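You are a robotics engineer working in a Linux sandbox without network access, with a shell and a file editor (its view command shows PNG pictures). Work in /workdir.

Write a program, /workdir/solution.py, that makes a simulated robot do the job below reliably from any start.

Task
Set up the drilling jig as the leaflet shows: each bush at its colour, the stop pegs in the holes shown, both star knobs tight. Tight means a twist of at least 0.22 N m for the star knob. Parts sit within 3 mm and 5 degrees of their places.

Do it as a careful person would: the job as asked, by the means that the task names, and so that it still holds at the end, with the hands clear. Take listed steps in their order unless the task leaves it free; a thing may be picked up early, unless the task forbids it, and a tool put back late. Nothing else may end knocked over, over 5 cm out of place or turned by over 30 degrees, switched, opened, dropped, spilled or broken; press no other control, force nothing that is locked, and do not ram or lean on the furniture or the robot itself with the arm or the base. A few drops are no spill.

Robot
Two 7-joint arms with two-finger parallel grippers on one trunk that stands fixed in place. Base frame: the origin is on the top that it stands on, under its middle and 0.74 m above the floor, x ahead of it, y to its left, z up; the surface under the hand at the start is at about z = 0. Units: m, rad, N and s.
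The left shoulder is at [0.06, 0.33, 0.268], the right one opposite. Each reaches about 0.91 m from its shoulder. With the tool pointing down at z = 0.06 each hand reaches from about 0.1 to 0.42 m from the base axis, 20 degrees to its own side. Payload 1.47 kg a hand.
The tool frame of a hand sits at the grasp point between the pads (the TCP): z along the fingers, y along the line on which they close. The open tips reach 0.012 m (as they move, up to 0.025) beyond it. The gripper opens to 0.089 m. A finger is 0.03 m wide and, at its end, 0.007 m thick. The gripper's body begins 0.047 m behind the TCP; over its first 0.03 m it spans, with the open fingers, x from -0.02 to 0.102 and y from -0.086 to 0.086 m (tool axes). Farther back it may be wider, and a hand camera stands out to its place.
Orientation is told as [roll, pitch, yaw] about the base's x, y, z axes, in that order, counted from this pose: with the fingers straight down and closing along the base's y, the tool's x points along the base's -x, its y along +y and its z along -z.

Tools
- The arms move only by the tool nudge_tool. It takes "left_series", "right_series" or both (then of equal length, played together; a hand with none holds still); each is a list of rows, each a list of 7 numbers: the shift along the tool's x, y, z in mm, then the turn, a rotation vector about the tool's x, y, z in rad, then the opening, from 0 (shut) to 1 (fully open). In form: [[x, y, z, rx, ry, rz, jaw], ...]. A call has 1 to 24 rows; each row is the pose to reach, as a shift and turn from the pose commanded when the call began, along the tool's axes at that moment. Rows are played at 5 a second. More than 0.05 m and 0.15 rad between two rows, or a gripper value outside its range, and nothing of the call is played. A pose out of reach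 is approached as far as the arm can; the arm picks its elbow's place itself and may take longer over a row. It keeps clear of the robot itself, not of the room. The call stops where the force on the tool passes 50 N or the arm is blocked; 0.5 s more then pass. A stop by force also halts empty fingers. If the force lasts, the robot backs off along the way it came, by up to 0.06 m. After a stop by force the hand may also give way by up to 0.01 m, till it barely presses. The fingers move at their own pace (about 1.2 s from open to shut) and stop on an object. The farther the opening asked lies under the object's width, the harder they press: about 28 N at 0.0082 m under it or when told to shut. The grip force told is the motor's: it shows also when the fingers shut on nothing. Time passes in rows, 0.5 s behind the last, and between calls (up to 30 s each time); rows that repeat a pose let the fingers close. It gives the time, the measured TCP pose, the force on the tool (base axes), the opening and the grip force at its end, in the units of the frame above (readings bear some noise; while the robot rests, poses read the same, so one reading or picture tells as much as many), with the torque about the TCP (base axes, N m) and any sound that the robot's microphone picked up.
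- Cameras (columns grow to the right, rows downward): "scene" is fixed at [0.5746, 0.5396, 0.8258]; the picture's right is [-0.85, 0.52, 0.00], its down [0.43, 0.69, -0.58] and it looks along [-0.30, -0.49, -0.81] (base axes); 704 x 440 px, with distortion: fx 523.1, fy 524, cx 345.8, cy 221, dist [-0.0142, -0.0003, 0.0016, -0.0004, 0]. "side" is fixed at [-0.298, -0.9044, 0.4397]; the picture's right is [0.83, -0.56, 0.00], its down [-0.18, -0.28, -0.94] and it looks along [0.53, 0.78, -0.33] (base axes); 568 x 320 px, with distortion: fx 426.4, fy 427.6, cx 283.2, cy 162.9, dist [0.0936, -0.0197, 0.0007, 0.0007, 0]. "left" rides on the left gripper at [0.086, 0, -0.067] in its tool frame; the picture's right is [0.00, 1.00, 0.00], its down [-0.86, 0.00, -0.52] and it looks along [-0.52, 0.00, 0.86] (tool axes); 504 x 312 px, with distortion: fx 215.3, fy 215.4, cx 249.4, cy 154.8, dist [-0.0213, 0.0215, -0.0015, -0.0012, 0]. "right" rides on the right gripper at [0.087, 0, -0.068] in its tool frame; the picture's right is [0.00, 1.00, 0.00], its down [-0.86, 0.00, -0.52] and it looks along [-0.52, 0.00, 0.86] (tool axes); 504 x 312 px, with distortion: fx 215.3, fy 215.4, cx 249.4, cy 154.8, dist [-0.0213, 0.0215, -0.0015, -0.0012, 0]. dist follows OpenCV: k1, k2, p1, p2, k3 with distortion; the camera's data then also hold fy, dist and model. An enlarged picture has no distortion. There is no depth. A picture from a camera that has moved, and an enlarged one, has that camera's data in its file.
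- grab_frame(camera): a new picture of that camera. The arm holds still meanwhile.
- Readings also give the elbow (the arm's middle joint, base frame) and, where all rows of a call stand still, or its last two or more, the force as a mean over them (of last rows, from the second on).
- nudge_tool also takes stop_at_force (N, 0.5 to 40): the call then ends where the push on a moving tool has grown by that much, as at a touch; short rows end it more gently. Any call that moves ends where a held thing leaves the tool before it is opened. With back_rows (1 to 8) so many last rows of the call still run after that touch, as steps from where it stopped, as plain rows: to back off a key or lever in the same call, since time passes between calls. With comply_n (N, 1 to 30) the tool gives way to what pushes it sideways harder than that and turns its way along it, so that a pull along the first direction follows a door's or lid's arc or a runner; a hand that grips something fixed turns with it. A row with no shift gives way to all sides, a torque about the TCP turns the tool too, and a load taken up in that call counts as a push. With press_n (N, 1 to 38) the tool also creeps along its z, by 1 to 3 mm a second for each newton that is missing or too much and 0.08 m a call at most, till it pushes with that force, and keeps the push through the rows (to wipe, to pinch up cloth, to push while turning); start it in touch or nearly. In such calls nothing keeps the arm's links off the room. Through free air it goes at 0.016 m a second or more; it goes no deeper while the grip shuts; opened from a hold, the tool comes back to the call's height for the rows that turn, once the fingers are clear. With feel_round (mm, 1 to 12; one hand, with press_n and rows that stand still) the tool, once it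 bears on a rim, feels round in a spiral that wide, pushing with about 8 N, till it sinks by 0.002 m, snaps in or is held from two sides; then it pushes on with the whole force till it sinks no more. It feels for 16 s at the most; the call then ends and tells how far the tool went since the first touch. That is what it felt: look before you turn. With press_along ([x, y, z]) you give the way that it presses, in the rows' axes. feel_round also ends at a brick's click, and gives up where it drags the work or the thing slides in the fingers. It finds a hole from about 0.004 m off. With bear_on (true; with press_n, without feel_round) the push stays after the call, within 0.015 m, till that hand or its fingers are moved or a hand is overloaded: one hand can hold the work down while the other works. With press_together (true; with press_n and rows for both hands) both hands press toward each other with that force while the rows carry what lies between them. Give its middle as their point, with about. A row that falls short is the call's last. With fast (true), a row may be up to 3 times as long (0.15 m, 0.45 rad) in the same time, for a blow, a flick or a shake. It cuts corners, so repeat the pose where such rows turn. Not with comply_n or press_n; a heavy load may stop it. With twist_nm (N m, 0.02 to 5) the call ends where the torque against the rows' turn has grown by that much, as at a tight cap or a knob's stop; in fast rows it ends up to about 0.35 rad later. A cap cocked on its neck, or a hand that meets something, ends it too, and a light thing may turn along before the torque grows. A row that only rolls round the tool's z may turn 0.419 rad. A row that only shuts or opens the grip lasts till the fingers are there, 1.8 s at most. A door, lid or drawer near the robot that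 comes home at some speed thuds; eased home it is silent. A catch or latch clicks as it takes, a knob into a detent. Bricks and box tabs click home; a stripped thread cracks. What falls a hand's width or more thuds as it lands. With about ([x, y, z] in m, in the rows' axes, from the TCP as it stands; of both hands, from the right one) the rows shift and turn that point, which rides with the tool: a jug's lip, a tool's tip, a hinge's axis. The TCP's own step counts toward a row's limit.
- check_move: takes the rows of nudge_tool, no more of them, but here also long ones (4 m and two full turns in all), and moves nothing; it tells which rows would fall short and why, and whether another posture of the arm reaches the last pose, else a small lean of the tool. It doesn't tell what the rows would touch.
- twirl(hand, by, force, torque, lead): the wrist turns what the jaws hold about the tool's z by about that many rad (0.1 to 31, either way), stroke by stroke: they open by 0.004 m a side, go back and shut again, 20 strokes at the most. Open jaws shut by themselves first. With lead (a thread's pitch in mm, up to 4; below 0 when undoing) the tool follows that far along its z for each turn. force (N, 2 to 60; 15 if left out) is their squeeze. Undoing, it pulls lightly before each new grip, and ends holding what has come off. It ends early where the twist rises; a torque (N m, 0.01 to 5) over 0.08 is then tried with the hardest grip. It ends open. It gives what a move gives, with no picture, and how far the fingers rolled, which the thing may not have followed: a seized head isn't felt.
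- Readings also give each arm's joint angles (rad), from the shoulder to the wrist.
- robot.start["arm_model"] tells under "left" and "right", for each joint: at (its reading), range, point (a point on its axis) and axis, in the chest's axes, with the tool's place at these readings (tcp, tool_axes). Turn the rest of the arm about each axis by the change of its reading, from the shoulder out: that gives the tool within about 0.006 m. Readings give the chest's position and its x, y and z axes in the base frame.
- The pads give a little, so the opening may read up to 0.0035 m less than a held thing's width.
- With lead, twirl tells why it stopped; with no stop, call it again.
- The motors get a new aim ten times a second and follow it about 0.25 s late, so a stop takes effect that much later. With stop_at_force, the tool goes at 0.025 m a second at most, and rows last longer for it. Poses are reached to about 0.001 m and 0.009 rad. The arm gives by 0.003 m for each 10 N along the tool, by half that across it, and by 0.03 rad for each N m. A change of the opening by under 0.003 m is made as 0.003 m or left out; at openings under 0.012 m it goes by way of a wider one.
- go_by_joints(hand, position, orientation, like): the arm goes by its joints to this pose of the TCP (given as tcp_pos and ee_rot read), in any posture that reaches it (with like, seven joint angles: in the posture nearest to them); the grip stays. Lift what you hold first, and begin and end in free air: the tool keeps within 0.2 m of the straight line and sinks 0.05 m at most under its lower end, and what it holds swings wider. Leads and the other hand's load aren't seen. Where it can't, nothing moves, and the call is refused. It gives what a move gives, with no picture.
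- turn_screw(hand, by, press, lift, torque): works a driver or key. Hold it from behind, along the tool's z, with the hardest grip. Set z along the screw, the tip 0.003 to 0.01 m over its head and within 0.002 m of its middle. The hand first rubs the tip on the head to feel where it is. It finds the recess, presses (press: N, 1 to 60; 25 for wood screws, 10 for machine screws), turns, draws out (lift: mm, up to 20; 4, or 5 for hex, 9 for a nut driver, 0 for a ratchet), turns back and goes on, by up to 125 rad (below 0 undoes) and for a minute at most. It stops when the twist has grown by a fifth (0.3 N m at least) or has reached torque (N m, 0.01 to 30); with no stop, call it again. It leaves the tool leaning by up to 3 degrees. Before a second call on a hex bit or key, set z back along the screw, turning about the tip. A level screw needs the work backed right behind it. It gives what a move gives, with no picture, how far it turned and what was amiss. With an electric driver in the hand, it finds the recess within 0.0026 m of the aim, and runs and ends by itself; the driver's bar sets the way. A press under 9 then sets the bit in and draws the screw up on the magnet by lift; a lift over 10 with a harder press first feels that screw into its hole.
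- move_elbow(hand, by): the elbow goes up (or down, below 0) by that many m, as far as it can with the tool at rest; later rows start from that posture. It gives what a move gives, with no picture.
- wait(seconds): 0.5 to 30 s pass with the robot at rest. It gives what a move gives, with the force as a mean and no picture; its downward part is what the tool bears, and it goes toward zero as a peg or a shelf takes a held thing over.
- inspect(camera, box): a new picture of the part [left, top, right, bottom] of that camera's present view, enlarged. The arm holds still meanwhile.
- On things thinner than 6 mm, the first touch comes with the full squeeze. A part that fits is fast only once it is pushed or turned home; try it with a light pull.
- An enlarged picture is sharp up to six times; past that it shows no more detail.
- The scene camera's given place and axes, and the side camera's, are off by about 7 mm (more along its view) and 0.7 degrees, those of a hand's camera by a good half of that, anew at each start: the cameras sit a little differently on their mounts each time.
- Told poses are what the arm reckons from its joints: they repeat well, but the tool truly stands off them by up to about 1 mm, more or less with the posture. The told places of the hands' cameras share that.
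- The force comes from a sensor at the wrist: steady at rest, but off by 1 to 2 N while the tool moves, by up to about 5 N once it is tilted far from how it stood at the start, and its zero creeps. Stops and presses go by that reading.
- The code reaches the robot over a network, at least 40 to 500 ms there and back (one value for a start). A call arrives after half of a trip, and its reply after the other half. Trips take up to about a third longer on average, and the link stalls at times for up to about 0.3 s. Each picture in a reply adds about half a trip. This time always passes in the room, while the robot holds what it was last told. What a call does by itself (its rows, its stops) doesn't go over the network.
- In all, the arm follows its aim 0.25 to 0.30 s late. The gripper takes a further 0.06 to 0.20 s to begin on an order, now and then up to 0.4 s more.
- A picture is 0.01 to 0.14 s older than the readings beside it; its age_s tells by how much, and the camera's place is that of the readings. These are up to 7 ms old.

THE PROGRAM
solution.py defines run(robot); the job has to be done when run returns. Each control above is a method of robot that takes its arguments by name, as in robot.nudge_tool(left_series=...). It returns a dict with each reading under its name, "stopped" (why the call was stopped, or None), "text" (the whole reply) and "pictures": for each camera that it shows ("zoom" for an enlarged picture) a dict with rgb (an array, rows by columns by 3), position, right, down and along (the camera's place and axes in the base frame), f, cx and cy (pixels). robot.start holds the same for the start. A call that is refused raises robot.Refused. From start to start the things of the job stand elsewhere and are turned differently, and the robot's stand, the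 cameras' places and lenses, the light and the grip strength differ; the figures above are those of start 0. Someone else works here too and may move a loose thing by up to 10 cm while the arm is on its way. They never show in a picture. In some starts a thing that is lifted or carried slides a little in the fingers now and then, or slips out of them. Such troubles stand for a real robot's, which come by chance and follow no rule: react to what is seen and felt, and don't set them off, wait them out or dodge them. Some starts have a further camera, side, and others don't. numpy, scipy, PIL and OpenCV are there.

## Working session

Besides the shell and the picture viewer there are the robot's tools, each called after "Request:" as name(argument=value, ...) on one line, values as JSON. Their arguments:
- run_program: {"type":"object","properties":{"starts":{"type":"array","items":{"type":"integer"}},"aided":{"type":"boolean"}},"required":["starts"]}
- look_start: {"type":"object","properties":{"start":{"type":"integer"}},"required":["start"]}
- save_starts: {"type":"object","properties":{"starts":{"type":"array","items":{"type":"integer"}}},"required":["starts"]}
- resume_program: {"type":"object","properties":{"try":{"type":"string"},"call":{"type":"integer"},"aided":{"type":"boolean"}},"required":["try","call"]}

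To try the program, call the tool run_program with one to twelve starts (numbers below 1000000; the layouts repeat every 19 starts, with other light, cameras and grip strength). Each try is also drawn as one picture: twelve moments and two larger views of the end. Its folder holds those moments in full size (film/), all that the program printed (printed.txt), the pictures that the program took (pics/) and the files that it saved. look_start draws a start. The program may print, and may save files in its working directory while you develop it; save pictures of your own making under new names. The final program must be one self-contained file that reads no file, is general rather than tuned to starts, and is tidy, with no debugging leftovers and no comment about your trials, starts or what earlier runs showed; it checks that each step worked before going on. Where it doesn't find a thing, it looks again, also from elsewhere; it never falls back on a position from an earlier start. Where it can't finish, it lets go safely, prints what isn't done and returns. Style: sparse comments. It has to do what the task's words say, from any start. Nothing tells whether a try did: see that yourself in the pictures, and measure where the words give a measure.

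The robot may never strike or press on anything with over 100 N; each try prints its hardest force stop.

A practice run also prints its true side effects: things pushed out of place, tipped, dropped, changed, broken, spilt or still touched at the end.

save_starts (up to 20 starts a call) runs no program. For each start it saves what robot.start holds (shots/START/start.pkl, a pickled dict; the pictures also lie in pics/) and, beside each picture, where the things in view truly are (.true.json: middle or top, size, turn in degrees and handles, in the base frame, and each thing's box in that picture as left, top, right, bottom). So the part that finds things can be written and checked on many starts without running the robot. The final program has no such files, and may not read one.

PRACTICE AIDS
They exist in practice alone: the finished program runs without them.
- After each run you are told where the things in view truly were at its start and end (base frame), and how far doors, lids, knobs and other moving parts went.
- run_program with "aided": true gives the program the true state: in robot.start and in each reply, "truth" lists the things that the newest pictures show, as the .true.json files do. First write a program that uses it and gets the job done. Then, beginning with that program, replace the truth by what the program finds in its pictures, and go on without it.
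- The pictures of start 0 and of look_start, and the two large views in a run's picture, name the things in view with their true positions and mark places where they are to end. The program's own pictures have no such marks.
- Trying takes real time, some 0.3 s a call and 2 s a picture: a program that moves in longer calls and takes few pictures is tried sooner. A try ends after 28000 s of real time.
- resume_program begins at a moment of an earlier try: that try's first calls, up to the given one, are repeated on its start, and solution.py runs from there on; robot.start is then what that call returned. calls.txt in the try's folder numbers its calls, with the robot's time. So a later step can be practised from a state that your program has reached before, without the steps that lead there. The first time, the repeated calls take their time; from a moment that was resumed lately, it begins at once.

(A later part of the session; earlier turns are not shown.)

View /workdir/tmp/a.png

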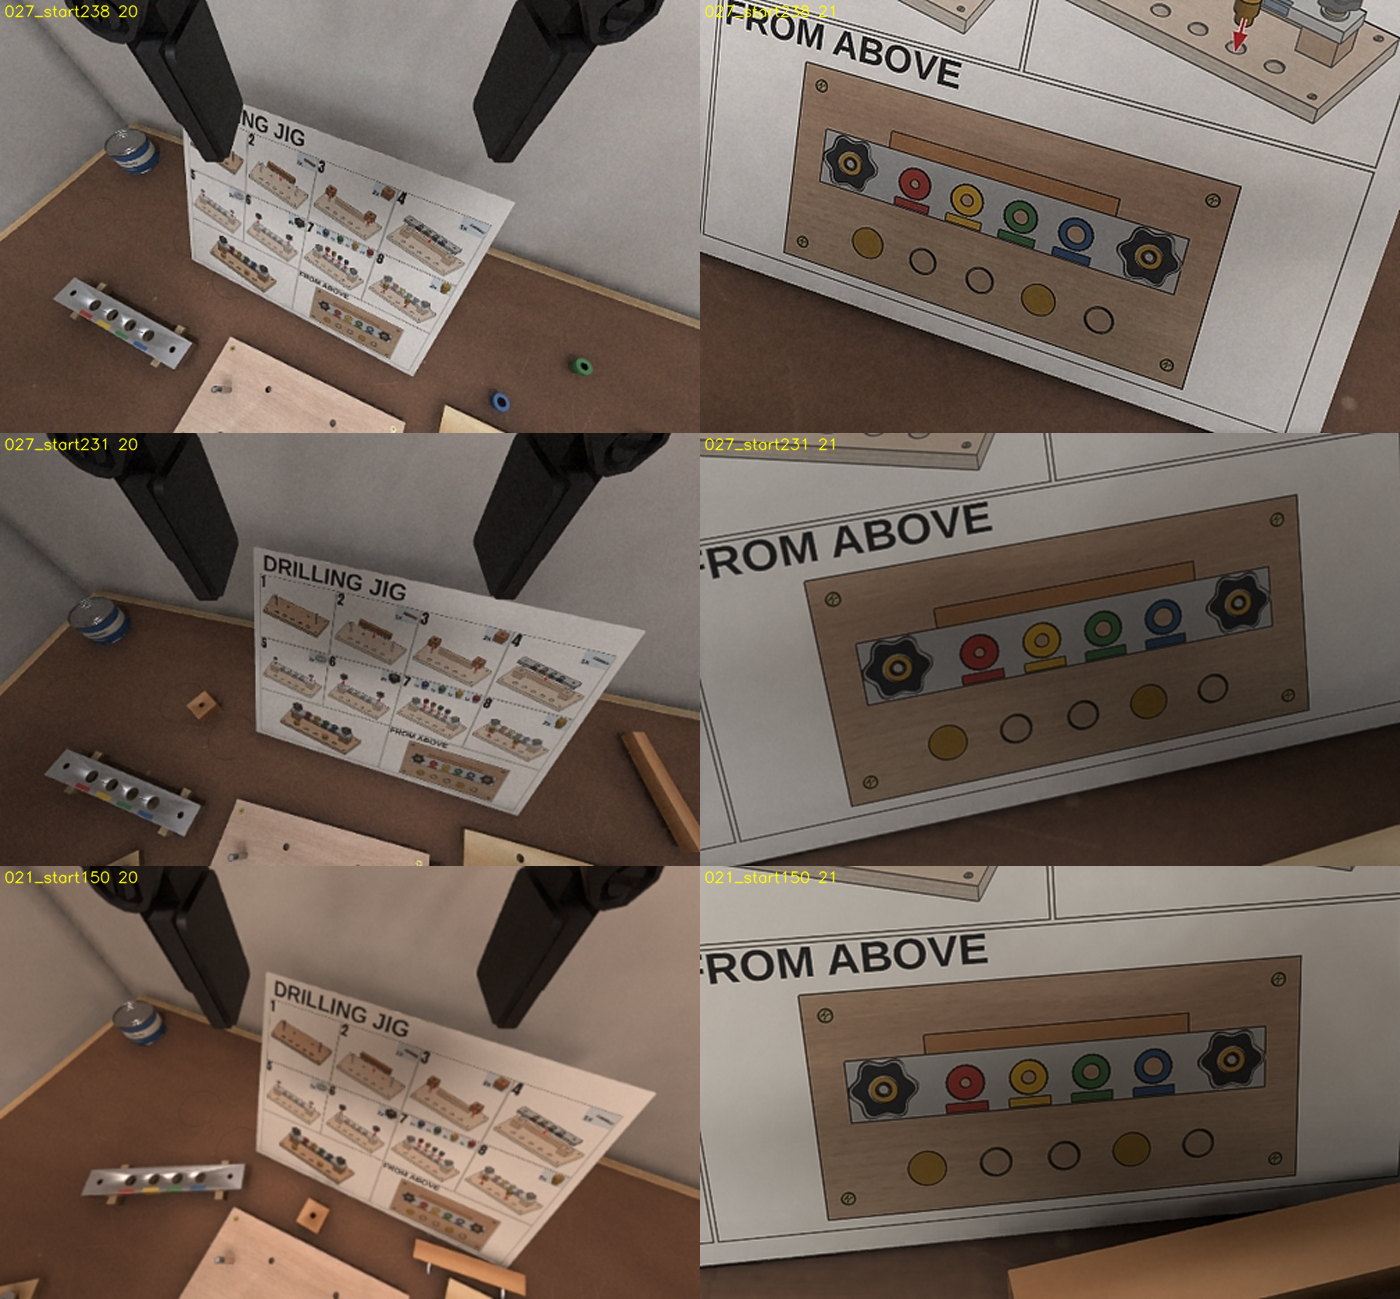

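```bash
cd /workdir && cat src/52_hands.py src/22_arm.py
```

```text
# ---------------------------------------------------------------- taking and carrying

IN_HAND = np.array([3, 0.7, 3, 1, 5, 1])


def corners_of(thing, T=None, grow=1.25):
    points = apply(thing.T if T is None else T, thing.shape.hull)
    middle = (points.min(0) + points.max(0)) / 2
    return middle + (points - middle) * grow


def hover_for(thing):
    return 0.12 if thing.shape.radius > 0.05 else 0.07


class Hands:
    """Takes parts, passes them from hand to hand and sets them down."""

    def __init__(self, room, eyes):
        self.room, self.eyes, self.planner = room, eyes, Planner(room)

    def pick(self, thing, goal, whim):
        """The arm that now holds the part; None if the part has shifted, so that the grip has to be chosen anew."""
        room = self.room
        for arm, grip, T, gap in self.planner.plans(thing, goal, whim)[:10]:
            if room.travel(arm, backed(T @ grip.T, hover_for(thing))) and arm.reaches([T @ grip.T]):
                break
        else:
            raise Unreached(f'no grip on the {thing.name} can be reached')
        arm.set_gap(gap + 0.02)
        tool = inv(thing.T) @ T @ grip.T
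        distance, angle = self.eyes.look_again(arm, thing)
        at, solids = thing.T @ tool, room.solids([thing])
        if distance > 2.5 * MM or angle > 0.07:
            if distance > 6 * MM or angle > 0.2 or hand_room(at, gap, solids) < 0.6 * MM or not arm.reaches([at]):
                return None
        tips = apply(shifted(at, -Z * 2 * MM), finger_points(round(gap / MM)))
        self.close_on(arm, thing, at, grip.width, gap, thing.kind == 'washer' and clearance(tips, solids) < 0)
        arm.origin, arm.grip, arm.grasp = thing.T, grip, inv(grip.squared) @ grip.T @ arm.grasp
        thing.T = arm.T @ arm.grasp
        self.note_hold(arm)
        self.lift(arm)
        return arm

    def lift(self, arm):
        thing = arm.held
        on_jig = self.room.plate.solids()[0].distance(thing.middle * [1, 1, 0]) < 1e-6
        up = arm.raised(0.025 + ENTRIES[thing.kind] * MM * on_jig)
        if arm.follow([up], step=0.01, stop_at_force=35) or arm.follow([backed(arm.aim, 0.04)], step=0.02) or arm.is_empty:
            raise Trouble(f'the {thing.name} could not be lifted')

    def close_on(self, arm, thing, at, width, gap, shallow=False):
        """A shallow grip takes a thin part gently, with the fingertips pressed on what it lies on."""
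        arm.opening = gap
        arm.follow([at], step=0.01, stop_at_force=5)
        if between(arm.T, at)[0] > 3 * MM:
            raise Cornered(f'the fingers met something on their way to the {thing.name}')
        if shallow and arm.follow([shifted(at, -Z * 4 * MM)], step=0.5 * MM, stop_at_force=2):
            arm.follow([shifted(arm.aim, -Z * 5 * MM)], step=3 * MM)
        arm.width, arm.shallow = width, shallow
        arm.set_gap(width - (4 if shallow else 11) * MM)
        if arm.is_empty or arm.gap > width + 4 * MM:
            if shallow:
                arm.follow([shifted(arm.aim, Z * 6 * MM)])
            arm.set_gap(gap)
            raise Cornered(f'the fingers missed the {thing.name}')
        arm.held, arm.grasp, arm.bias = thing, inv(arm.T) @ thing.T, np.zeros(3)

    def note_hold(self, arm):
        """Sees how the closing fingers have centred and turned the part, and notes how it looks there."""
        thing = arm.held
        view = arm.look(corners_of(thing))
        axes, back = view.tool[:3, :3], inv(view.tool)
        T, score = fit([view], thing.shape, thing.T, (2, 3, 0.1, 1.5, 1.5, 4), 3 * MM, axes=axes)
        if score > 0.3:
            free, better = fit([view], thing.shape, T, IN_HAND, 2 * MM, axes=axes)
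            free = back @ free
            was, now = (apply(back @ at, thing.shape.middle) for at in (thing.T, T))
            log('hold', thing.kind, round(score, 2), round(better, 2), (now - was) * 1e3, np.degrees(turn_of((back @ T)[:3, :3] @ arm.grasp[:3, :3].T)))
            doubt = np.array([0.5, 0, 9]) * MM
            middle = now - np.clip(now - was, -doubt, doubt)
            arm.grasp = free if better > score + 0.15 else shifted(free, middle - apply(free, thing.shape.middle))
            arm.bias = (free - arm.grasp)[:3, 3]

    def has_slid(self, arm):
        """Measures the part in the fingers anew."""
        thing, was = arm.held, arm.grasp
        if arm.is_empty:
            raise Trouble(f'the {thing.name} has left the fingers')
        view = arm.look(corners_of(thing, arm.T @ was, 1.25 + 0.01 / thing.shape.radius))

        def measure(start, wide=1.0):
            return fit([view], thing.shape, start, wide * IN_HAND, wide * 3 * MM, axes=view.tool[:3, :3])

        best, most = measure(view.tool @ shifted(was, arm.bias))
        if most < 0.8:
            angles = np.linspace(-0.24, 0.24, 7 if thing.shape.radius > 0.05 else 3)
            starts = [moved_by(was, np.r_[x * MM, 0, z * MM, 0, angle, 0], apply(inv(was), Z * 0.018))
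                      for x, z, angle in itertools.product((-6, 0, 6), (0, 6), angles)]
            other = max((measure(view.tool @ shifted(start, arm.bias), 1.5) for start in starts), key=lambda f: f[1])
            other, score = max(other, measure(other[0]), key=lambda f: f[1])
            if score > most + 0.08:
                best, most = other, score
        if most < 0.3:
            raise Trouble(f'the {thing.name} is not to be seen in the fingers')
        now = shifted(inv(view.tool) @ best, -arm.bias)
        middle = apply(was, thing.shape.middle)
        moved, ray = apply(now, thing.shape.middle) - middle, unit(middle - arm.camera[:3, 3])
        log('held', thing.kind, round(most, 2), moved * 1e3, np.degrees(turn_of(now[:3, :3] @ was[:3, :3].T)), 'across', round(np.linalg.norm(np.cross(moved, ray)) * 1e3, 2), 'along', round(moved @ ray * 1e3, 2))
        slid = np.linalg.norm(np.cross(moved, ray)) > 0.7 * MM or abs(moved @ ray) > 3 * MM or between(was, now)[1] > 0.043
        if slid:
            arm.grasp = now
        return slid

    def release(self, arm, T):
        arm.set_gap(arm.width + 0.007)
        arm.held.T, arm.held = T, None

    def let_go(self, arm, T):
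        thing = arm.held
        self.release(arm, T)
        top = backed(arm.aim, 0.03)
        if arm.follow([top], step=0.01, stop_at_force=6):
            arm.set_gap(arm.width + 0.014)
            if arm.follow([top], step=0.01, stop_at_force=6):
                raise Trouble(f'the fingers caught on something beside the {thing.name}')
        arm.follow([backed(arm.aim, hover_for(thing) - 0.03)])
        arm.set_gap(arm.width + 0.03)

    def set_down(self, arm, goal=None):
        """Sets the held part on a free place on the bench, or else puts it back where it was taken from."""
        thing, room = arm.held, self.room
        free = (T for onward in (goal, None) for T in itertools.islice(self.planner.resting_places(arm, onward), 4))
        for T in itertools.chain(free, [arm.origin] * (arm.origin is not None)):
            if room.travel(arm, shifted(T @ inv(arm.grasp), Z * 0.06)) and arm.reaches([T @ inv(arm.grasp)]):
                self.planner.used_spots.append(T[:3, 3])
                self.has_slid(arm)
                at = T @ inv(arm.grasp)
                arm.follow([shifted(at, Z * 0.008)], step=0.01, stop_at_force=4) \
                    or arm.follow([shifted(at, -Z * 0.004)], step=0.001, stop_at_force=2.5)
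                log('>> set down', (arm.T - at)[:3, 3] * 1e3)
                if arm.T[2, 3] < at[2, 3] + (0.003 if tilt_of(T) < 0.1 and T is not arm.origin else 0.008):
                    return self.let_go(arm, T if T is arm.origin else shifted(T, -Z * apply(T, thing.shape.hull)[:, 2].min()))
                arm.follow([shifted(arm.aim, Z * 0.06)])
        raise Trouble(f'there is no place to set the {thing.name} down')

    def lower_and_let_go(self, arm):
        arm.follow([shifted(arm.aim, -Z * arm.aim[2, 3])], step=0.01, stop_at_force=3)
        self.let_go(arm, arm.T @ arm.grasp)

    def drag(self, thing):
        """Draws a part that no grip fits into the open, under the shut fingertips."""
        for arm, at, way in itertools.islice(self.planner.drags(thing), 8):
            if self.room.travel(arm, backed(at, 0.06)) and arm.reaches([at, shifted(at, way)]):
                arm.set_gap(0.0)
                if arm.follow([shifted(at, Z * 0.004)], step=0.01, stop_at_force=3) \
                        or arm.follow([shifted(at, -Z * 0.004)], step=MM, stop_at_force=2):
                    arm.follow([shifted(arm.aim, -Z * 1.5 * MM)])
                    if between(arm.T, at)[0] < 0.006:
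                        arm.follow([shifted(arm.aim, way)], step=0.005, stop_at_force=12)
                        thing.T = shifted(thing.T, (arm.T - at)[:3, 3] * [1, 1, 0])
                log('>> dragged', way * 1e3, (arm.T - at)[:3, 3] * 1e3)
                arm.follow([backed(arm.aim, 0.06)], step=0.02)
                arm.set_gap(0.05)
                return True
        return False

    def clear_beside(self, thing, goal):
        """Takes away one of the loose parts that keep every grip off this one. False if there is none."""
        room, plans, everything = self.room, self.planner.plans, self.room.things
        gaps = {t: clearance(thing.middle[None], t.solids(), 0.2) - thing.shape.radius for t in everything
                if t.kind in HOLDS and not t.fitted and t is not thing}
        near = sorted((t for t in gaps if gaps[t] < 0.045), key=gaps.get)
        room.things = [t for t in everything if t not in near]
        freed = plans(thing, goal, 1)
        room.things = everything
        for other in near if freed and not plans(thing, goal, 1) else ():
            if plans(other, other.T, 0):
                arm = self.pick(other, other.T, 0)
                if arm:
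                    self.set_down(arm)
                return True
        return False

    def hand_over(self, giver):
        """Passes the held part to the other hand, which takes it from its top."""
        room, thing, taker = self.room, giver.held, self.room.other(giver)
        for T, take, width in itertools.islice(self.planner.meetings(giver, taker), 6):
            if (room.travel(giver, T @ inv(giver.grasp)) and room.travel(taker, backed(T @ take, 0.08), alone=False)
                    and taker.reaches([T @ take])):
                break
        else:
            raise Trouble(f'the hands find no way to pass the {thing.name}')
        taker.set_gap(width + 0.03)
        self.has_slid(giver)
        thing.T = giver.T @ giver.grasp
        views = [arm.look(corners_of(thing, grow=1.5)) for arm in (giver, taker)]
        views[1].screens += [s.moved(giver.T) for s in finger_solids(giver.gap)]
        thing.T, score = fit(views, thing.shape, thing.T, (2, 2, 2, 2, 2, 2), 3 * MM)
        log('meeting', round(score, 2), (thing.T - giver.T @ giver.grasp)[:3, 3] * 1e3, np.degrees(turn_of(thing.T[:3, :3] @ (giver.T @ giver.grasp)[:3, :3].T)))
        if score < 0.3:
            raise Trouble(f'the {thing.name} is not to be seen between the hands')
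        at = thing.T @ take
        if thing.kind == 'bar':
            thing.T = marks_of(views[1], thing.T)[0]
        self.close_on(taker, thing, at, width, width + 0.012)
        giver.set_gap(giver.width + 0.012)
        giver.held = taker.origin = taker.grip = None
        giver.follow([backed(giver.aim, 0.08)], step=0.01, stop_at_force=8)
        self.note_hold(taker)
        return taker
# ---------------------------------------------------------------- moving and looking

class Trouble(Exception):
    """A step that did not work."""


class Refusal(Trouble):
    """A call that the robot would not make; nothing has moved."""


class Cornered(Trouble):
    """A part that the fingers cannot get hold of where it lies."""


class Unreached(Cornered):
    """A part that no grip fits; it has not been touched."""


class DeadEnd(Trouble):
    """A step that no further attempt will mend."""


def subdivide(start, poses, step=0.045, swing=0.135):
    out = []
    for end in poses:
        distance, angle = between(start, end)
        n = max(1, int(np.ceil(max(distance / step, angle / swing))))
        out += [blend(start, end, (i + 1) / n) for i in range(n)]
        start = end
    return out


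class Arm:
    def __init__(self, robot, state, side):
        self.robot, self.state, self.side = robot, state, side
        chest = pose(state['chest position'], np.array(state['chest axes']).T)
        self.chain = Chain(state['arm_model'][side], chest)
        self.base = self.chain.base
        self.lens = state['pictures'][side]
        self.camera = inv(self.T) @ View(self.lens).told
        self.mount, self.offset, self.hue = np.eye(4), np.zeros(3), None
        self.opening, self.shallow = FULL_GAP, False
        self.held = self.grip = self.grasp = self.width = self.bias = self.origin = self.plate = None
        self.aim = self.T

    @property
    def T(self):
        angles = self.state[self.side + '_ee_rot']
        return pose(self.state[self.side + '_tcp_pos'], Rotation.from_euler('xyz', angles).as_matrix() @ DOWN)

    @property
    def q(self):
        return np.array(self.state[self.side + '_joint angles'])

    @property
    def gap(self):
        return self.state[self.side + '_finger_gap']

    @property
    def force(self):
        return np.array(self.state[self.side + '_contact_force'])

    @property
    def torque(self):
        return np.array(self.state[self.side + '_ft_torque'])

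    @property
    def is_empty(self):
        return self.gap < self.width - (3 if self.shallow else 5) * MM

    def call(self, name, **arguments):
        try:
            reply = getattr(self.robot, name)(**arguments)
        except self.robot.Refused as refusal:
            raise Refusal(f'{name} was refused: {refusal}')
        self.state.update({k: v for k, v in reply.items() if k != 'pictures'})
        return reply

    def rows(self, poses):
        back, jaw = inv(self.aim), float(np.clip(self.opening / FULL_GAP, 0, 1))
        steps = [back @ T for T in poses]
        return {self.side + '_series': [[*map(float, D[:3, 3] / MM), *map(float, turn_of(D[:3, :3])), jaw] for D in steps]}

    def aimed_at(self, T, reply):
        """Keeps track of the commanded pose, which rows start from."""
        distance, angle = between(T, self.T)
        loaded = np.linalg.norm(self.force) > 3
        if "row's line" in reply['text'] and between(self.aim, T)[0] > 1e-5:
            way = T[:3, 3] - self.aim[:3, 3]
            T = blend(self.aim, T, (self.T - self.aim)[:3, 3] @ way / (way @ way))
            distance, angle = between(T, self.T)
        lost = not loaded and (distance > 2.5 * MM or angle > 0.02)
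        self.aim = self.T if lost or 'now the measured one' in reply['text'] else T

    def nudge(self, poses, **options):
        reply = self.call('nudge_tool', **self.rows(poses), **options)
        self.aimed_at(poses[-1], reply)
        return reply

    def follow(self, poses, step=0.045, swing=0.135, **options):
        """Goes through the poses on straight lines. Returns why it was stopped, or None."""
        rest = subdivide(self.aim, poses, step, swing)
        while rest:
            n = max(1, min(next((i for i, T in enumerate(rest) if between(self.aim, T)[1] > 2.9), 24), 24))
            stopped = self.nudge(rest[:n], **options)['stopped']
            rest = rest[n:]
            if stopped or (rest and between(self.aim, rest[0])[0] > step + 0.02):
                return stopped or 'fell short'
            rest = subdivide(self.aim, rest[:1], step + 0.004, swing + 0.01) + rest[1:]
        return None

    def set_gap(self, gap):
        self.opening = min(gap, FULL_GAP)
        self.nudge([self.aim] * 2)

    def reaches(self, poses):
        """Asks the robot whether it can follow these poses from where it stands."""
        try:
            return 'fall short' not in self.call('check_move', **self.rows(poses))['text']
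        except Refusal:
            return False

    def raised(self, by):
        """A higher pose within reach: straight up or, near the arm's own base, back along the tool or outward."""
        ways = Z, -self.aim[:3, 2], Z + unit((self.aim[:3, 3] - self.base) * [1, 1, 0])
        poses = [shifted(self.aim, way * by / way[2]) for way in ways if way[2] > 0.4]
        return next((T for T in poses if self.reaches([T])), poses[0])

    def go_by_joints(self, T, q):
        angles = Rotation.from_matrix(T[:3, :3] @ DOWN).as_euler('xyz')
        reply = self.call('go_by_joints', hand=self.side, position=T[:3, 3].tolist(), orientation=angles.tolist(),
                          like=[float(a) for a in q])
        self.aimed_at(T, reply)
        return reply['stopped']

    def polar(self, T):
        """A pose as seen from the arm's base: heading, radius, height, lean (2) and twist (0: camera outward)."""
        x, y, z = T[:3, 3] - self.base
        heading = np.arctan2(y, x)
        R = turn(-Z * heading) @ T[:3, :3]
        lean = unit(np.cross(-Z, R[:, 2])) * np.arccos(np.clip(-R[2, 2], -1, 1))
        return np.array([heading, np.hypot(x, y), z, *lean[:2], yaw_of(turn(-lean) @ R)])

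    def from_polar(self, heading, radius, height, lean_x=0.0, lean_y=0.0, twist=0.0):
        R = turn(Z * heading)
        return pose(self.base + R @ [radius, 0, height], R @ turn([lean_x, lean_y, 0]) @ tool_down(np.pi + twist))

    def view_from(self, T):
        """The view that the camera would have at this tool pose."""
        view = View(self.lens, self.mount)
        view.told = T @ self.camera
        return view

    def look(self, points=None, most=6.0):
        """A picture, enlarged round the given points."""
        whole = self.view_from(self.T)
        size = np.array([whole.width, whole.height])
        if points is not None:
            pixels = np.clip(whole.project(points), 0, size)
            half = size / 2 * np.clip((np.ptp(pixels, axis=0) / size).max(), 1 / most, 1)
            middle = np.clip((pixels.min(0) + pixels.max(0)) / 2, half, size - half)
        if points is None or half[0] > 0.47 * size[0]:
            data = self.call('grab_frame', camera=self.side)['pictures'][self.side]
        else:
            corners = [int(round(v)) for v in (*(middle - half), *(middle + half))]
            data = self.call('inspect', camera=self.side, box=corners)['pictures']['zoom']
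        view = View(data, self.mount, self.hue)
        view.told = shifted(view.told, -self.offset)
        view.tool, view.reading = view.told @ inv(self.camera), self.T[:3, 3]
        view.screens = [s.moved(view.tool) for s in finger_solids(self.gap)]
        return view

    def align(self, views):
        """Takes out the fixed step between the told places of camera and tool, found from views at several headings."""
        A = np.vstack([np.hstack([np.eye(3), view.tool[:3, :3]]) for view in views] + [0.1 * np.eye(6)])
        steps = np.concatenate([view.tool[:3, 3] - view.reading for view in views] + [np.zeros(6)])
        fixed, riding = np.linalg.lstsq(A, steps, rcond=None)[0].reshape(2, 3)
        self.offset, self.camera = self.offset + fixed, shifted(self.camera, riding)
        log('aligned', self.side, fixed * 1e3, riding * 1e3)
        for view in views:
            view.told = shifted(view.told, -fixed)
            view.tool = view.told @ inv(self.camera)

    def links(self, q):
        """Points that lie within 0.05 of the skin of the upper arm, elbow, forearm and wrist."""
        T, p, axes = self.chain.forward(q)
        over = p[6] - 0.11 * T[:3, 2]
        along = unit(axes[4] * np.sign(axes[4] @ (p[4] - p[3])))
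        line = [p[1], p[2], p[3], p[4] - 0.28 * along, p[4], over, p[6]]
        wide = [(p[3], axes[3] * 0.065), (p[4] - 0.28 * along, axes[3] * 0.055), (p[4], axes[5] * 0.04)]
        pairs = list(zip(line, line[1:])) + [(c - d, c + d) for c, d in wide]
        return np.vstack([np.linspace(a, b, 5) for a, b in pairs])
```

```bash
cd /workdir && grep -a -n "TROUBLE" runs/028_*/log.txt | cut -c1-160; grep -a -B14 -A3 "could not be lifted" runs/028_start259/log.txt | cut -c1-170
```

```text
runs/028_start252/log.txt:311:TROUBLE the right arm was stopped on its way: stopped in row 1 (right hand): the held thing left the tool; the commanded pose is n
runs/028_start252/log.txt:440:TROUBLE the right arm was stopped on its way: stopped (right hand): the held thing left the tool; the commanded pose is now the me
runs/028_start255/log.txt:559:TROUBLE the left arm was stopped on its way: stopped (left hand): the held thing left the tool; the commanded pose is now the meas
runs/028_start255/log.txt:678:TROUBLE the knob did not take the thread
runs/028_start255/log.txt:1246:TROUBLE the right arm was stopped on its way: stopped in row 3 (right hand): the held thing left the tool; the commanded pose is 
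runs/028_start256/log.txt:275:TROUBLE the fence met something over its seat
runs/028_start256/log.txt:292:TROUBLE the fence met something over its seat
runs/028_start256/log.txt:306:TROUBLE the fence met something over its seat
runs/028_start256/log.txt:314:TROUBLE the right arm was stopped on its way: stopped in row 5 (right hand): the held thing left the tool; the commanded pose is n
runs/028_start256/log.txt:1034:TROUBLE the blue bush could not be lifted
runs/028_start256/log.txt:1068:TROUBLE the blue bush could not be lifted
runs/028_start256/log.txt:1216:TROUBLE the stop peg could not be lifted
runs/028_start259/log.txt:364:TROUBLE the left arm was stopped on its way: stopped (left hand): the held thing left the tool; the commanded pose is now the meas
runs/028_start259/log.txt:437:TROUBLE the guide bar could not be lifted
base 0.96 [0.37  0.038 0.113] -0.04
>> seen riser 0.75 0.62 [-0.411  0.238  0.412] 2.1 -0.4
plans bar 10 0.07 l g0.00 lean0.00 gap52 r0.300 tw-1.6 | 0.24 l g0.00 lean0.00 gap52 r0.300 tw1.5 | 0.46 l g0.40 lean0.00 gap52 r0.300 tw-1.6
   #242 r go_by_joints 1.9s t=365.3 0  p [ 199.7 -330.1  560.2] F [ 0.9  0.5 -0.3] gap 47.9 q [ 0.   -0.7   0.    1.56 -0.    2.27  0.  ] 
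   #243 l go_by_joints 1.7s t=367.9 0  p [357.6 364.2 165. ] F [-0.3  0.2 -0.8] gap 66.3 q [-0.12 -0.52  0.    2.71  0.    0.95 -1.62] 
   #245 l nudge_tool 0.8s t=369.5 2  p [357.8 364.2 165.1] F [-0.1  0.3 -0.6] gap 72.3 
   #246 l picture 70 pick.look_again zoom 1.0
again bar 0.86 [ 0.045 -0.426  0.   ] 0.2
marks ('red', 'yellow', 'green', 'blue') 0.96 0.48
   #247 l nudge_tool 2.7s t=375.2 13 {'stop_at_force': 5} p [357.5 364.   45.1] F [ 0.1  0.3 -0.6] gap 52.5 
   #248 l nudge_tool 1.2s t=376.6 2  p [357.  363.9  45. ] F [-1.3  0.6  0.6] gap 38.0 
   #249 l picture 71 pick.note_hold zoom 1.0
hold bar 0.79 0.83 [-0.625  0.208 -0.012] [-0.074  0.708  0.338]
   #251 l nudge_tool 1.6s t=378.7 3 {'stop_at_force': 35} p [357.7 364.1  70. ] F [-0.1  0.1 -0.5] gap 27.1 stopped in row 3 (left hand): the held thing left the tool [=m
TROUBLE the guide bar could not be lifted
   #252 l wait 0.6s t=379.9 0 {'seconds': 0.7} p [357.7 364.1  69.9] F [ 0.  -0.1 -0.6] gap 27.1 
   #253 l nudge_tool 0.3s t=380.5 2  p [357.7 364.1  69.9] F [ 0.2  0.2 -0.5] gap 27.1 stopped in row 1 (left hand): the held thing left the tool [=meas]
   #254 l nudge_tool 0.7s t=381.8 2  p [357.7 364.1  69.9] F [ 0.   0.3 -0.6] gap 45.2 
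```

```bash
cd /workdir && sed -n 1012,1100p runs/028_start256/log.txt | grep -av "tried\|^base" | cut -c1-190; echo ......; sed -n 1200,1222p runs/028_start256/log.txt | grep -av "tried\|^base" | cut -c1-190
```

```text
   #775 r nudge_tool 5.1s t=1312.1 2  p [265.7  80.7  99.5] F [-1.8 -2.2 39.2] gap 0.0 
>> pressed green 0.1 [-0.284 -0.74   0.141]
   #776 r nudge_tool 4.1s t=1313.1 2  p [265.9  80.9  99.8] F [-0.4  0.3  1.8] gap 0.0 
   #777 r nudge_tool 2.2s t=1314.5 4  p [265.5  80.7 169.8] F [-0.5  0.3  0.7] gap 0.0 
   #778 r nudge_tool 1.0s t=1316.4 2  p [265.2  80.9 169.5] F [-0.7  0.5  0.6] gap 50.1 
   #779 r picture 130 settle.find_in_seat zoom 2.4
>> seen green 0.8 0.96 [-0.04   0.227  0.908] 0.7 0.0
STEP blue (0, -54, 0.5) 0
plans blue 15 0.36 r g0.23 lean0.00 gap36 r0.450 tw-2.0 | 0.41 r g0.23 lean0.00 gap36 r0.452 tw-1.7 | 0.51 r g0.00 lean0.00 gap36 r0.453 tw-2.0
   #781 r nudge_tool 0.8s t=1319.2 4  p [264.6  80.7 340. ] F [-0.2  0.4  0.7] gap 50.1 
   #782 r go_by_joints 1.7s t=1322.5 0  p [ 475.5 -157.4  340.3] F [-0.5  0.4  0.6] gap 50.1 q [ 0.48 -0.1  -0.08  1.83 -0.    1.41  1.96] 
   #783 r nudge_tool 1.1s t=1324.3 6  p [ 475.2 -157.3  110.3] F [-0.3  0.5  0.5] gap 50.1 
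   #785 r nudge_tool 0.7s t=1325.6 2  p [ 475.2 -157.2  110.1] F [-0.1  0.3  0.7] gap 56.0 
   #786 r picture 131 pick.look_again zoom 3.2
again blue 0.86 [0.246 0.124 0.   ] 0.0
   #787 r nudge_tool 2.0s t=1329.3 8 {'stop_at_force': 5} p [ 475.6 -157.1   40.3] F [-0.4  0.4  0.7] gap 36.1 
   #788 r nudge_tool 1.3s t=1331.0 2  p [ 475.6 -157.    40.3] F [-0.2  0.7  0.4] gap 21.6 
   #789 r picture 132 pick.note_hold zoom 4.8
hold blue 0.77 0.76 [-0.398  0.083 -0.002] [0.142 0.228 0.059]
   #791 r nudge_tool 2.0s t=1332.9 3 {'stop_at_force': 35} p [ 475.4 -156.9   65.6] F [-0.4  0.7  0.2] gap 21.6 
   #792 r nudge_tool 1.4s t=1334.3 3  p [ 475.7 -156.6  105.8] F [-0.4  0.5  0.3] gap 11.2 stopped in row 3 (right hand): the held thing left the tool [=meas]
TROUBLE the blue bush could not be lifted
   #793 l wait 0.6s t=1335.6 0 {'seconds': 0.7} p [200.6 330.1 560.2] F [ 0.4 -0.3  0.4] gap 50.4 
   #794 l nudge_tool 0.5s t=1336.6 2  p [202.1 330.2 560. ] F [ 0.4 -0.2  0.6] gap 50.4 
   #795 r wait 0.6s t=1337.9 0 {'seconds': 0.7} p [ 475.6 -156.6  105.7] F [-0.2  0.5  0.4] gap 11.2 
   #796 r nudge_tool 0.5s t=1338.9 2  p [ 475.6 -156.6  105.7] F [-0.3  0.8  0.5] gap 11.2 
   #797 r nudge_tool 0.8s t=1340.6 2  p [ 475.6 -156.6  105.7] F [-0.3  0.6  0.5] gap 29.1 
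   #799 r nudge_tool 1.8s t=1344.3 8 {'stop_at_force': 10} p [ 475.4 -156.6  181. ] F [-0.3  0.4  0.4] gap 29.1 
STEP blue (0, -54, 0.5) 1
   #800 r go_by_joints 1.3s t=1346.7 0  p [ 431.  -149.3  264.2] F [-0.2  0.2 -0.2] gap 29.1 q [ 0.52 -0.47  0.01  2.5  -0.28  0.77  0.69] 
   #801 r picture 133 glance.overview zoom 1.0
candidates blue [(0.46, [514.0, -144.0, 12.0])]
   #802 r go_by_joints 1.3s t=1348.7 0  p [ 470.3 -161.5  149.7] F [0.1 0.6 0.2] gap 29.1 q [ 0.39 -0.17 -0.    2.64 -0.    0.27  0.  ] 
   #803 r nudge_tool 0.6s t=1349.5 1  p [ 470.1 -162.2  127.5] F [-0.2  0.2  0.2] gap 29.1 
   #804 r picture 134 pursue.examine zoom 2.7
   #806 r nudge_tool 0.5s t=1350.9 1  p [ 469.5 -161.9  126.3] F [-0.4  0.3  0.1] gap 29.1 
   #807 r picture 135 confirmed.examine zoom 2.7
FOUND blue 0.68 [ 514.252 -144.04    11.019] tilt 90 yaw -169
plans blue 26 3.78 r g0.12 lean1.57 gap30 r0.465 tw-0.2 | 4.16 l g0.12 lean1.57 gap30 r0.647 tw1.0 | 4.28 l g0.12 lean1.57 gap30 r0.647 tw-2.1
   #809 r nudge_tool 0.5s t=1353.5 1  p [ 469.1 -161.8  150. ] F [-0.2  0.4  0. ] gap 29.1 
   #810 r go_by_joints 0.9s t=1355.1 0  p [ 494.1 -171.   150.2] F [0.3 0.8 0.7] gap 29.1 q [ 0.35  0.07 -0.11  2.22  0.35  0.87 -0.15] 
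   #811 r nudge_tool 0.7s t=1356.1 2  p [ 493.3 -170.9   97.9] F [0.1 1.1 0.7] gap 29.1 
   #813 r nudge_tool 0.8s t=1357.6 2  p [ 493.4 -170.9   98.1] F [-0.3  1.   0.8] gap 50.1 
   #814 r picture 136 pick.look_again zoom 2.6
again blue 0.89 [-0.218  0.268 -0.131] 0.5
   #815 r nudge_tool 1.9s t=1361.4 8 {'stop_at_force': 5} p [ 490.  -152.4   30.4] F [0.1 0.9 0.5] gap 30.0 
   #816 r nudge_tool 1.1s t=1363.0 2  p [ 489.9 -152.6   30.1] F [-0.5  0.9  0.7] gap 16.0 
   #817 r picture 137 pick.note_hold zoom 4.1
hold blue 0.75 0.75 [ 0.134 -0.294 -0.   ] [-0.065 -0.399 -0.395]
   #819 r nudge_tool 1.4s t=1364.9 3 {'stop_at_force': 35} p [ 489.7 -153.2   55.4] F [-0.2  1.   0.4] gap 16.0 
   #820 r nudge_tool 1.2s t=1366.0 2  p [ 492.  -163.6   94.5] F [-0.2  0.8  0.3] gap 4.5 stopped in row 2 (right hand): the held thing left the tool [=meas]
TROUBLE the blue bush could not be lifted
   #821 l wait 0.8s t=1367.3 0 {'seconds': 0.7} p [202.  330.2 560.1] F [0.3 0.1 0.6] gap 50.4 
   #822 l nudge_tool 0.7s t=1368.3 2  p [203.4 330.3 559.9] F [ 0.3 -0.1  0.3] gap 50.4 
   #823 r wait 1.0s t=1369.6 0 {'seconds': 0.7} p [ 492.  -163.6   94.4] F [0.  1.  0.3] gap 4.5 
   #824 r nudge_tool 0.6s t=1370.6 2  p [ 491.9 -163.6   94.4] F [-0.3  1.1  0.6] gap 4.5 
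   #825 r nudge_tool 0.8s t=1372.1 2  p [ 491.9 -163.5   94.4] F [-0.3  1.   0.6] gap 23.2 
   #827 r nudge_tool 2.1s t=1375.8 8 {'stop_at_force': 10} p [ 492.3 -164.1  169.8] F [-0.2  0.9  0.6] gap 23.2 
STEP blue (0, -54, 0.5) 2
   #829 r nudge_tool 0.9s t=1377.3 4  p [ 474.2 -170.4  263.4] F [ 0.   0.5 -0.1] gap 23.2 
   #830 r picture 138 glance.overview zoom 1.0
candidates blue [(0.5, [538.0, -141.0, 11.0])]
   #831 r go_by_joints 1.0s t=1379.1 0  p [ 493.4 -158.2  125.7] F [-0.4  0.5  0. ] gap 23.2 q [ 0.25 -0.03  0.13  2.58  0.02  0.2  -0.01] 
   #832 r picture 139 pursue.examine zoom 2.7
   #834 r nudge_tool 0.5s t=1380.9 1  p [ 493.4 -158.9  126.2] F [0.  0.5 0.2] gap 23.2 
   #835 r picture 140 confirmed.examine zoom 2.7
......
   #931 r nudge_tool 2.3s t=1490.9 4  p [265.5  44.  169.9] F [0.  0.6 1.1] gap 0.0 
   #932 r nudge_tool 1.0s t=1492.8 2  p [265.7  43.9 169.8] F [-0.1  0.6  1.1] gap 50.1 
   #933 r picture 149 settle.find_in_seat zoom 2.4
>> seen blue 0.82 0.96 [-0.132  0.093  0.023] 0.6 0.0
STEP peg (-42, 80, 4) 0
plans peg 20 0.28 r g0.00 lean0.00 gap36 r0.224 tw-0.1 | 0.29 r g0.00 lean0.00 gap36 r0.224 tw0.2 | 0.34 l g0.00 lean0.00 gap36 r0.557 tw0.2
   #934 r go_by_joints 1.6s t=1496.3 0  p [ 240.7 -197.7  111.7] F [-0.1  0.7  1. ] gap 50.1 q [ 0.64 -0.78 -0.01  3.03 -0.01  0.88  0.12] 
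   #936 r nudge_tool 0.6s t=1497.6 2  p [ 240.7 -197.3  111.8] F [-0.1  0.8  1.3] gap 56.0 
   #937 r picture 150 pick.look_again zoom 2.4
again peg 0.85 [-0.028 -0.316  0.   ] 0.0
   #938 r nudge_tool 1.9s t=1501.4 8 {'stop_at_force': 5} p [ 240.1 -197.8   41.2] F [0.1 0.8 0.8] gap 36.1 
   #939 r nudge_tool 1.2s t=1503.0 2  p [ 240.2 -197.7   41.2] F [0.2 0.5 1. ] gap 22.1 
   #940 r picture 151 pick.note_hold zoom 4.2
hold peg 0.67 0.84 [-0.302  0.407 -0.005] [0.066 0.147 0.071]
   #942 r nudge_tool 1.4s t=1504.8 3 {'stop_at_force': 35} p [ 239.9 -197.6   66.4] F [-0.5  0.4  1. ] gap 11.2 stopped in row 3 (right hand): the held thing left the tool [=meas]
TROUBLE the stop peg could not be lifted
   #943 l wait 0.7s t=1506.1 0 {'seconds': 0.7} p [203.3 330.3 559.9] F [0.3 0.2 0.4] gap 50.4 
   #944 l nudge_tool 0.7s t=1507.1 2  p [204.9 330.2 560. ] F [0.4 0.1 0.6] gap 50.4 
   #945 r wait 0.8s t=1508.4 0 {'seconds': 0.7} p [ 240.3 -197.3   66.6] F [-0.2  0.5  1.3] gap 11.2 
   #946 r nudge_tool 0.6s t=1509.5 2  p [ 240.3 -197.3   66.6] F [-0.1  0.7  0.9] gap 11.2 
   #947 r nudge_tool 0.8s t=1510.9 2  p [ 240.3 -197.3   66.6] F [-0.3  0.7  1.1] gap 29.1 
   #949 r nudge_tool 2.1s t=1514.6 8 {'stop_at_force': 10} p [ 239.9 -197.8  141.6] F [-0.3  0.6  0.6] gap 29.1 
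```

```bash
cd /workdir && sed -n 240,345p runs/028_start256/log.txt | grep -av "tried\|^base" | cut -c1-200; grep -n "ENTRIES\|EARLY" src/14_parts.py src/50_grips.py
```

```text
FOUND peg 0.74 [ 240.352 -197.244   22.95 ] tilt 0 yaw 0
STOCK [(-42, 80), (-42, -40)] []
CMP leaflet []
STEP fence (32, 0, 5) 0
plans fence 16 0.18 r g0.00 lean0.00 gap32 r0.316 tw1.2 | 0.27 r g0.00 lean0.00 gap32 r0.316 tw-2.0 | 0.42 l g0.00 lean0.00 gap32 r0.609 tw-0.5
   #112 r go_by_joints 1.5s t=197.5 0  p [ 350.6 -207.1  172.6] F [0.3 0.  0.1] gap 88.8 q [ 0.4  -0.47 -0.01  2.65  0.01  0.96 -1.18] 
   #114 r nudge_tool 0.7s t=199.2 2  p [ 350.5 -207.1  172.5] F [0.3 0.1 0.3] gap 52.1 
   #115 r picture 45 pick.look_again zoom 1.5
again fence 0.87 [-0.159 -0.447 -0.002] 0.7
   #116 r nudge_tool 3.0s t=205.0 12 {'stop_at_force': 5} p [ 350.3 -205.1   53.1] F [ 0.6 -0.1  0.5] gap 31.9 
   #117 r nudge_tool 1.4s t=206.6 2  p [ 350.3 -205.1   53.1] F [ 0.7 -0.4  0.6] gap 17.9 
   #118 r picture 46 pick.note_hold zoom 1.0
hold fence 0.9 0.9 [-0.248 -0.067  0.007] [-0.279 -0.066  0.035]
   #120 r nudge_tool 1.7s t=208.6 3 {'stop_at_force': 35} p [ 350.2 -204.8   77.7] F [ 0.3 -0.1 -0.2] gap 17.9 
   #121 r nudge_tool 1.1s t=209.7 2  p [ 349.7 -205.2  117.9] F [ 0.1 -0.2 -0.1] gap 17.9 
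   #123 r nudge_tool 0.7s t=210.7 1  p [ 349.5 -205.3  150.5] F [ 0.4  0.2 -0.1] gap 17.9 
   #124 r go_by_joints 2.2s t=213.1 0  p [288.1  99.5 149.3] F [ 0.5 -0.2 -0.4] gap 17.9 q [ 1.1   0.14 -0.02  2.11  0.01  0.88 -0.5 ] 
   #125 r nudge_tool 1.3s t=214.8 1  p [287.6 100.4 107.6] F [ 0.5 -0.2 -0.2] gap 17.9 
   #127 r picture 47 bring.has_slid zoom 1.0
held fence 0.86 [-1.094 -0.379 -1.734] [-0.186 -8.803  0.471] across 2.03 along -0.46
   #129 r nudge_tool 1.1s t=216.7 2  p [287.3  98.4 105.4] F [ 0.3  0.1 -0.5] gap 17.9 
   #131 r picture 48 bring.has_slid zoom 1.0
held fence 0.82 [-0.078 -0.063  0.676] [-0.048 -0.03   0.156] across 0.43 along 0.53
   #132 r picture 49 advance.bring zoom 2.4
   #133 r nudge_tool 0.8s t=218.0 1  p [287.9  98.8  99.9] F [ 0.4 -0.1 -0.4] gap 17.9 
   #134 r nudge_tool 1.6s t=220.0 4 {'stop_at_force': 4} p [287.5  98.6  73.7] F [ 0.1 -0.1 -0.3] gap 17.9 stopped in row 4 (right hand): touch [line]
TROUBLE the fence met something over its seat
   #135 l wait 1.1s t=221.3 0 {'seconds': 0.7} p [199.7 329.9 559.9] F [0.2 0.  0.8] gap 88.8 
   #136 l nudge_tool 0.8s t=222.4 2  p [199.7 329.9 559.9] F [ 0.3 -0.1  0.7] gap 88.8 
   #137 r wait 1.0s t=223.7 0 {'seconds': 0.7} p [287.6  98.9  74.1] F [ 0.4  0.2 -0.3] gap 17.9 
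   #138 r nudge_tool 1.4s t=225.5 2  p [287.7  99.   74.9] F [0.4 0.1 0.1] gap 17.9 
   #140 r nudge_tool 2.8s t=229.2 8 {'stop_at_force': 25} p [287.4  98.4 149.7] F [ 0.5  0.  -0.1] gap 17.9 
STEP fence (32, 0, 5) 1
   #142 r nudge_tool 0.6s t=230.2 1  p [287.8  97.5 105.6] F [ 0.8 -0.3  0. ] gap 17.9 
   #144 r picture 50 bring.has_slid zoom 1.0
held fence 0.82 [0.16  0.008 1.398] [-0.019  0.258  0.099] across 1.11 along 0.86
   #146 r nudge_tool 0.6s t=231.3 1  p [287.5  97.2 107. ] F [ 0.  -0.1  0. ] gap 17.9 
   #148 r picture 51 bring.has_slid zoom 1.0
held fence 0.82 [-0.102  0.069  0.686] [ 0.026  0.04  -0.039] across 0.42 along 0.55
   #149 r picture 52 advance.bring zoom 2.4
   #150 r nudge_tool 0.7s t=232.5 1  p [288.1  97.8 101.6] F [ 0.1  0.1 -0.2] gap 17.9 
   #151 r nudge_tool 2.2s t=234.6 4 {'stop_at_force': 4} p [286.9  97.2  72.5] F [ 0.5 -0.1  0.4] gap 17.9 stopped in row 4 (right hand): touch [line]
TROUBLE the fence met something over its seat
   #152 l wait 1.0s t=235.8 0 {'seconds': 0.7} p [199.7 329.9 559.9] F [0.4 0.2 0.9] gap 88.8 
   #153 l nudge_tool 0.7s t=236.9 2  p [199.7 329.9 559.9] F [0.5 0.2 0.7] gap 88.8 
   #154 r wait 0.9s t=238.2 0 {'seconds': 0.7} p [287.1  97.6  72.8] F [ 0.4  0.2 -0.1] gap 17.9 
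   #155 r nudge_tool 0.8s t=239.2 2  p [287.   97.5  73.6] F [ 0.2  0.1 -0.3] gap 17.9 
   #157 r nudge_tool 2.8s t=242.9 8 {'stop_at_force': 25} p [286.8  97.2 148.4] F [ 0.3  0.2 -0.1] gap 17.9 
STEP fence (32, 0, 5) 2
   #159 r nudge_tool 0.8s t=244.1 1  p [287.7  97.5 107.2] F [ 0.1  0.3 -0.2] gap 17.9 
   #161 r picture 53 bring.has_slid zoom 1.0
held fence 0.81 [0.079 0.04  0.723] [ 0.035  0.006 -0.036] across 0.57 along 0.45
   #162 r picture 54 advance.bring zoom 2.4
   #163 r nudge_tool 0.7s t=245.3 1  p [287.5  97.  102. ] F [ 0.5 -0.2  0. ] gap 17.9 
   #164 r nudge_tool 1.9s t=247.4 4 {'stop_at_force': 4} p [286.7  96.9  71.8] F [ 0.4  0.1 -0.2] gap 17.9 stopped in row 4 (right hand): touch [line]
TROUBLE the fence met something over its seat
   #165 l wait 0.8s t=248.7 0 {'seconds': 0.7} p [199.7 329.9 559.9] F [0.5 0.2 0.9] gap 88.8 
   #166 l nudge_tool 0.8s t=249.9 2  p [199.7 329.9 559.9] F [0.3 0.2 0.9] gap 88.8 
   #167 r wait 0.9s t=251.2 0 {'seconds': 0.7} p [287.   97.   72.2] F [ 0.2  0.1 -0.4] gap 17.9 
   #168 r nudge_tool 0.7s t=252.2 2  p [286.5  96.4  72.6] F [ 0.7  0.1 -0.2] gap 17.9 
   #170 r nudge_tool 2.7s t=255.9 8 {'stop_at_force': 25} p [286.2  96.7 147.8] F [ 0.3 -0.1 -0.1] gap 17.9 
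STEP fence (32, 0, 5) 3
   #172 r nudge_tool 1.0s t=257.7 5  p [286.1  96.4 302.1] F [0.4 0.1 0.5] gap 8.1 heard: thud | stopped in row 5 (right hand): the held thing left the tool [=meas]
TROUBLE the right arm was stopped on its way: stopped in row 5 (right hand): the held thing left the tool; the commanded pose is now the measured one
   #173 l wait 0.6s t=259.0 0 {'seconds': 0.7} p [199.7 329.9 559.9] F [0.5 0.3 0.8] gap 88.8 
   #174 l nudge_tool 0.7s t=260.1 2  p [199.7 329.9 559.9] F [0.4 0.3 1. ] gap 88.8 
   #175 r wait 0.5s t=261.3 0 {'seconds': 0.7} p [286.   96.4 301.8] F [0.4 0.  0.3] gap 8.1 
   #176 r nudge_tool 0.5s t=262.4 2  p [286.   96.4 301.8] F [0.2 0.2 0.3] gap 8.1 
   #177 r nudge_tool 0.6s t=263.8 2  p [286.   96.4 301.8] F [ 0.5 -0.1  0.7] gap 24.9 
STEP fence (32, 0, 5) 4
   #179 r nudge_tool 0.4s t=264.9 1  p [285.9  96.1 339.8] F [ 0.7 -0.2  0.2] gap 24.9 
   #180 r go_by_joints 1.1s t=267.0 0  p [ 199.7 -330.4  559.7] F [ 0.2 -0.1  0.1] gap 24.9 q [ 0.   -0.7  -0.    1.57  0.    2.27  0.  ] 
   #181 l go_by_joints 1.3s t=269.7 0  p [382.3   5.6 280. ] F [0.7 0.6 0.5] gap 88.8 q [ 0.77  0.14  0.02  1.68 -0.    1.57  0.  ] 
   #182 l picture 55 settle.find_in_seat zoom 1.6
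>> seen fence 0.12 0.02 [-0.055  0.335  0.287] 0.7 0.0
   #184 l nudge_tool 1.0s t=272.2 2  p [382.3   5.1 339.2] F [0.6 0.7 0.8] gap 88.8 
   #185 l go_by_joints 1.7s t=275.5 0  p [284.9 168.9 340. ] F [0.7 0.3 0.8] gap 88.8 q [ 0.56 -0.69  0.04  2.31  0.03  1.52  2.2 ] 
   #186 l nudge_tool 0.6s t=276.4 1  p [284.6 169.4 305.2] F [0.6 0.4 0.5] gap 88.8 
   #187 l picture 56 settle.find_in_seat zoom 2.1
>> seen fence 0.13 0.03 [ 0.09   0.052 -0.423] 0.2 -0.3
   #188 l go_by_joints 1.3s t=279.3 0  p [244.5 115.9 263.7] F [0.6 0.4 0.8] gap 88.8 q [ 1.   -1.02  0.02  2.81 -0.24  1.03  0.7 ] 
   #189 l picture 57 glance.overview zoom 1.0
candidates fence [(0.7, [356.0, 125.0, 9.0]), (0.32, [291.0, -186.0, 40.0]), (0.31, [285.0, -224.0, 40.0])]
   #190 l go_by_joints 1.4s t=282.5 0  p [379.1 120.4 184. ] F [0.5 0.1 0.8] gap 88.8 q [ 0.56 -0.24  0.02  2.42  0.    0.96  0.38] 
   #191 l picture 58 pursue.examine zoom 1.5
   #192 l go_by_joints 1.7s t=285.9 0  p [367.2 145.5 184.3] F [0.4 0.1 0.8] gap 88.8 q [ 0.5  -0.32  0.04  2.5   0.01  0.96  1.52] 
   #193 l picture 59 confirmed.examine zoom 1.3
src/50_grips.py:8:ENTRIES = {'riser': STUD_TOP - PLATE_TOP, 'bar': STUD_TOP - 48, 'washer': STUD_TOP - BAR_TOP,
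src/50_grips.py:10:EARLY = {'fence': 4, 'washer': 7, 'peg': 7, **dict.fromkeys(BORES, 7)}
src/50_grips.py:141:        return self.places(arm, thing, tool, width, shifted(goal, Z * EARLY.get(thing.kind, 0) * MM))
```

```bash
cd /workdir && cp solution.py tmp/solution_028.py && sed -n 125,137p runs/028_start256/calls.txt | cut -c1-150; grep -a "^calibrated\|^aligned" runs/028_start256/log.txt; cat > solution.py <<'E'
import pickle, numpy as np
def run(robot):
    out = {'start': {k: v for k, v in robot.start.items()}}
    for cam in ('right', 'scene'):
        r = robot.grab_frame(camera=cam)
        out[cam] = r
        print(cam, [t for t in r.get('truth', {}).get('things', []) if 'fence' in t['name']] if isinstance(r.get('truth'), dict) else [t for t in r.get('truth', []) if 'fence' in str(t)])
    print(r['right_tcp_pos'], r['right_ee_rot'])
    cam = r['pictures']['scene']
    d = np.array(r['right_tcp_pos']) - np.array(cam['position'])
    u = cam['cx'] + cam['f'] * d @ cam['right'] / (d @ cam['along']); v = cam['cy'] + cam['f'] * d @ cam['down'] / (d @ cam['along'])
    out['zoom'] = robot.inspect(camera='scene', box=[int(u - 88), int(v - 45), int(u + 88), int(v + 65)])
    pickle.dump(out, open('probe.pkl', 'wb'))
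E
```

```text
125 214.8 s nudge_tool
126 214.9 s check_move
127 214.9 s grab_frame
128 215.7 s check_move
129 216.7 s nudge_tool
130 216.8 s check_move
131 216.8 s grab_frame
132 217.0 s inspect
133 218.0 s nudge_tool
134 220.0 s nudge_tool
135 221.3 s wait
136 222.4 s nudge_tool
137 223.7 s wait
aligned right [ 0.144 -0.33  -0.055] [-0.127  0.449 -0.44 ]
calibrated right 8 [ 1.883 -1.996 -1.156] [0.028 0.085 0.103] [254.84  100.214   0.   ] 0.08013524392214254 0.1910366172025616
aligned left [-0.385 -0.338  0.072] [-0.341  0.626  0.156]
calibrated left 8 [2.751 3.711 3.357] [ 0.278 -0.311  0.015] [255.305 100.233   0.   ] 0.028134589571529763 0.1794174692102153
```

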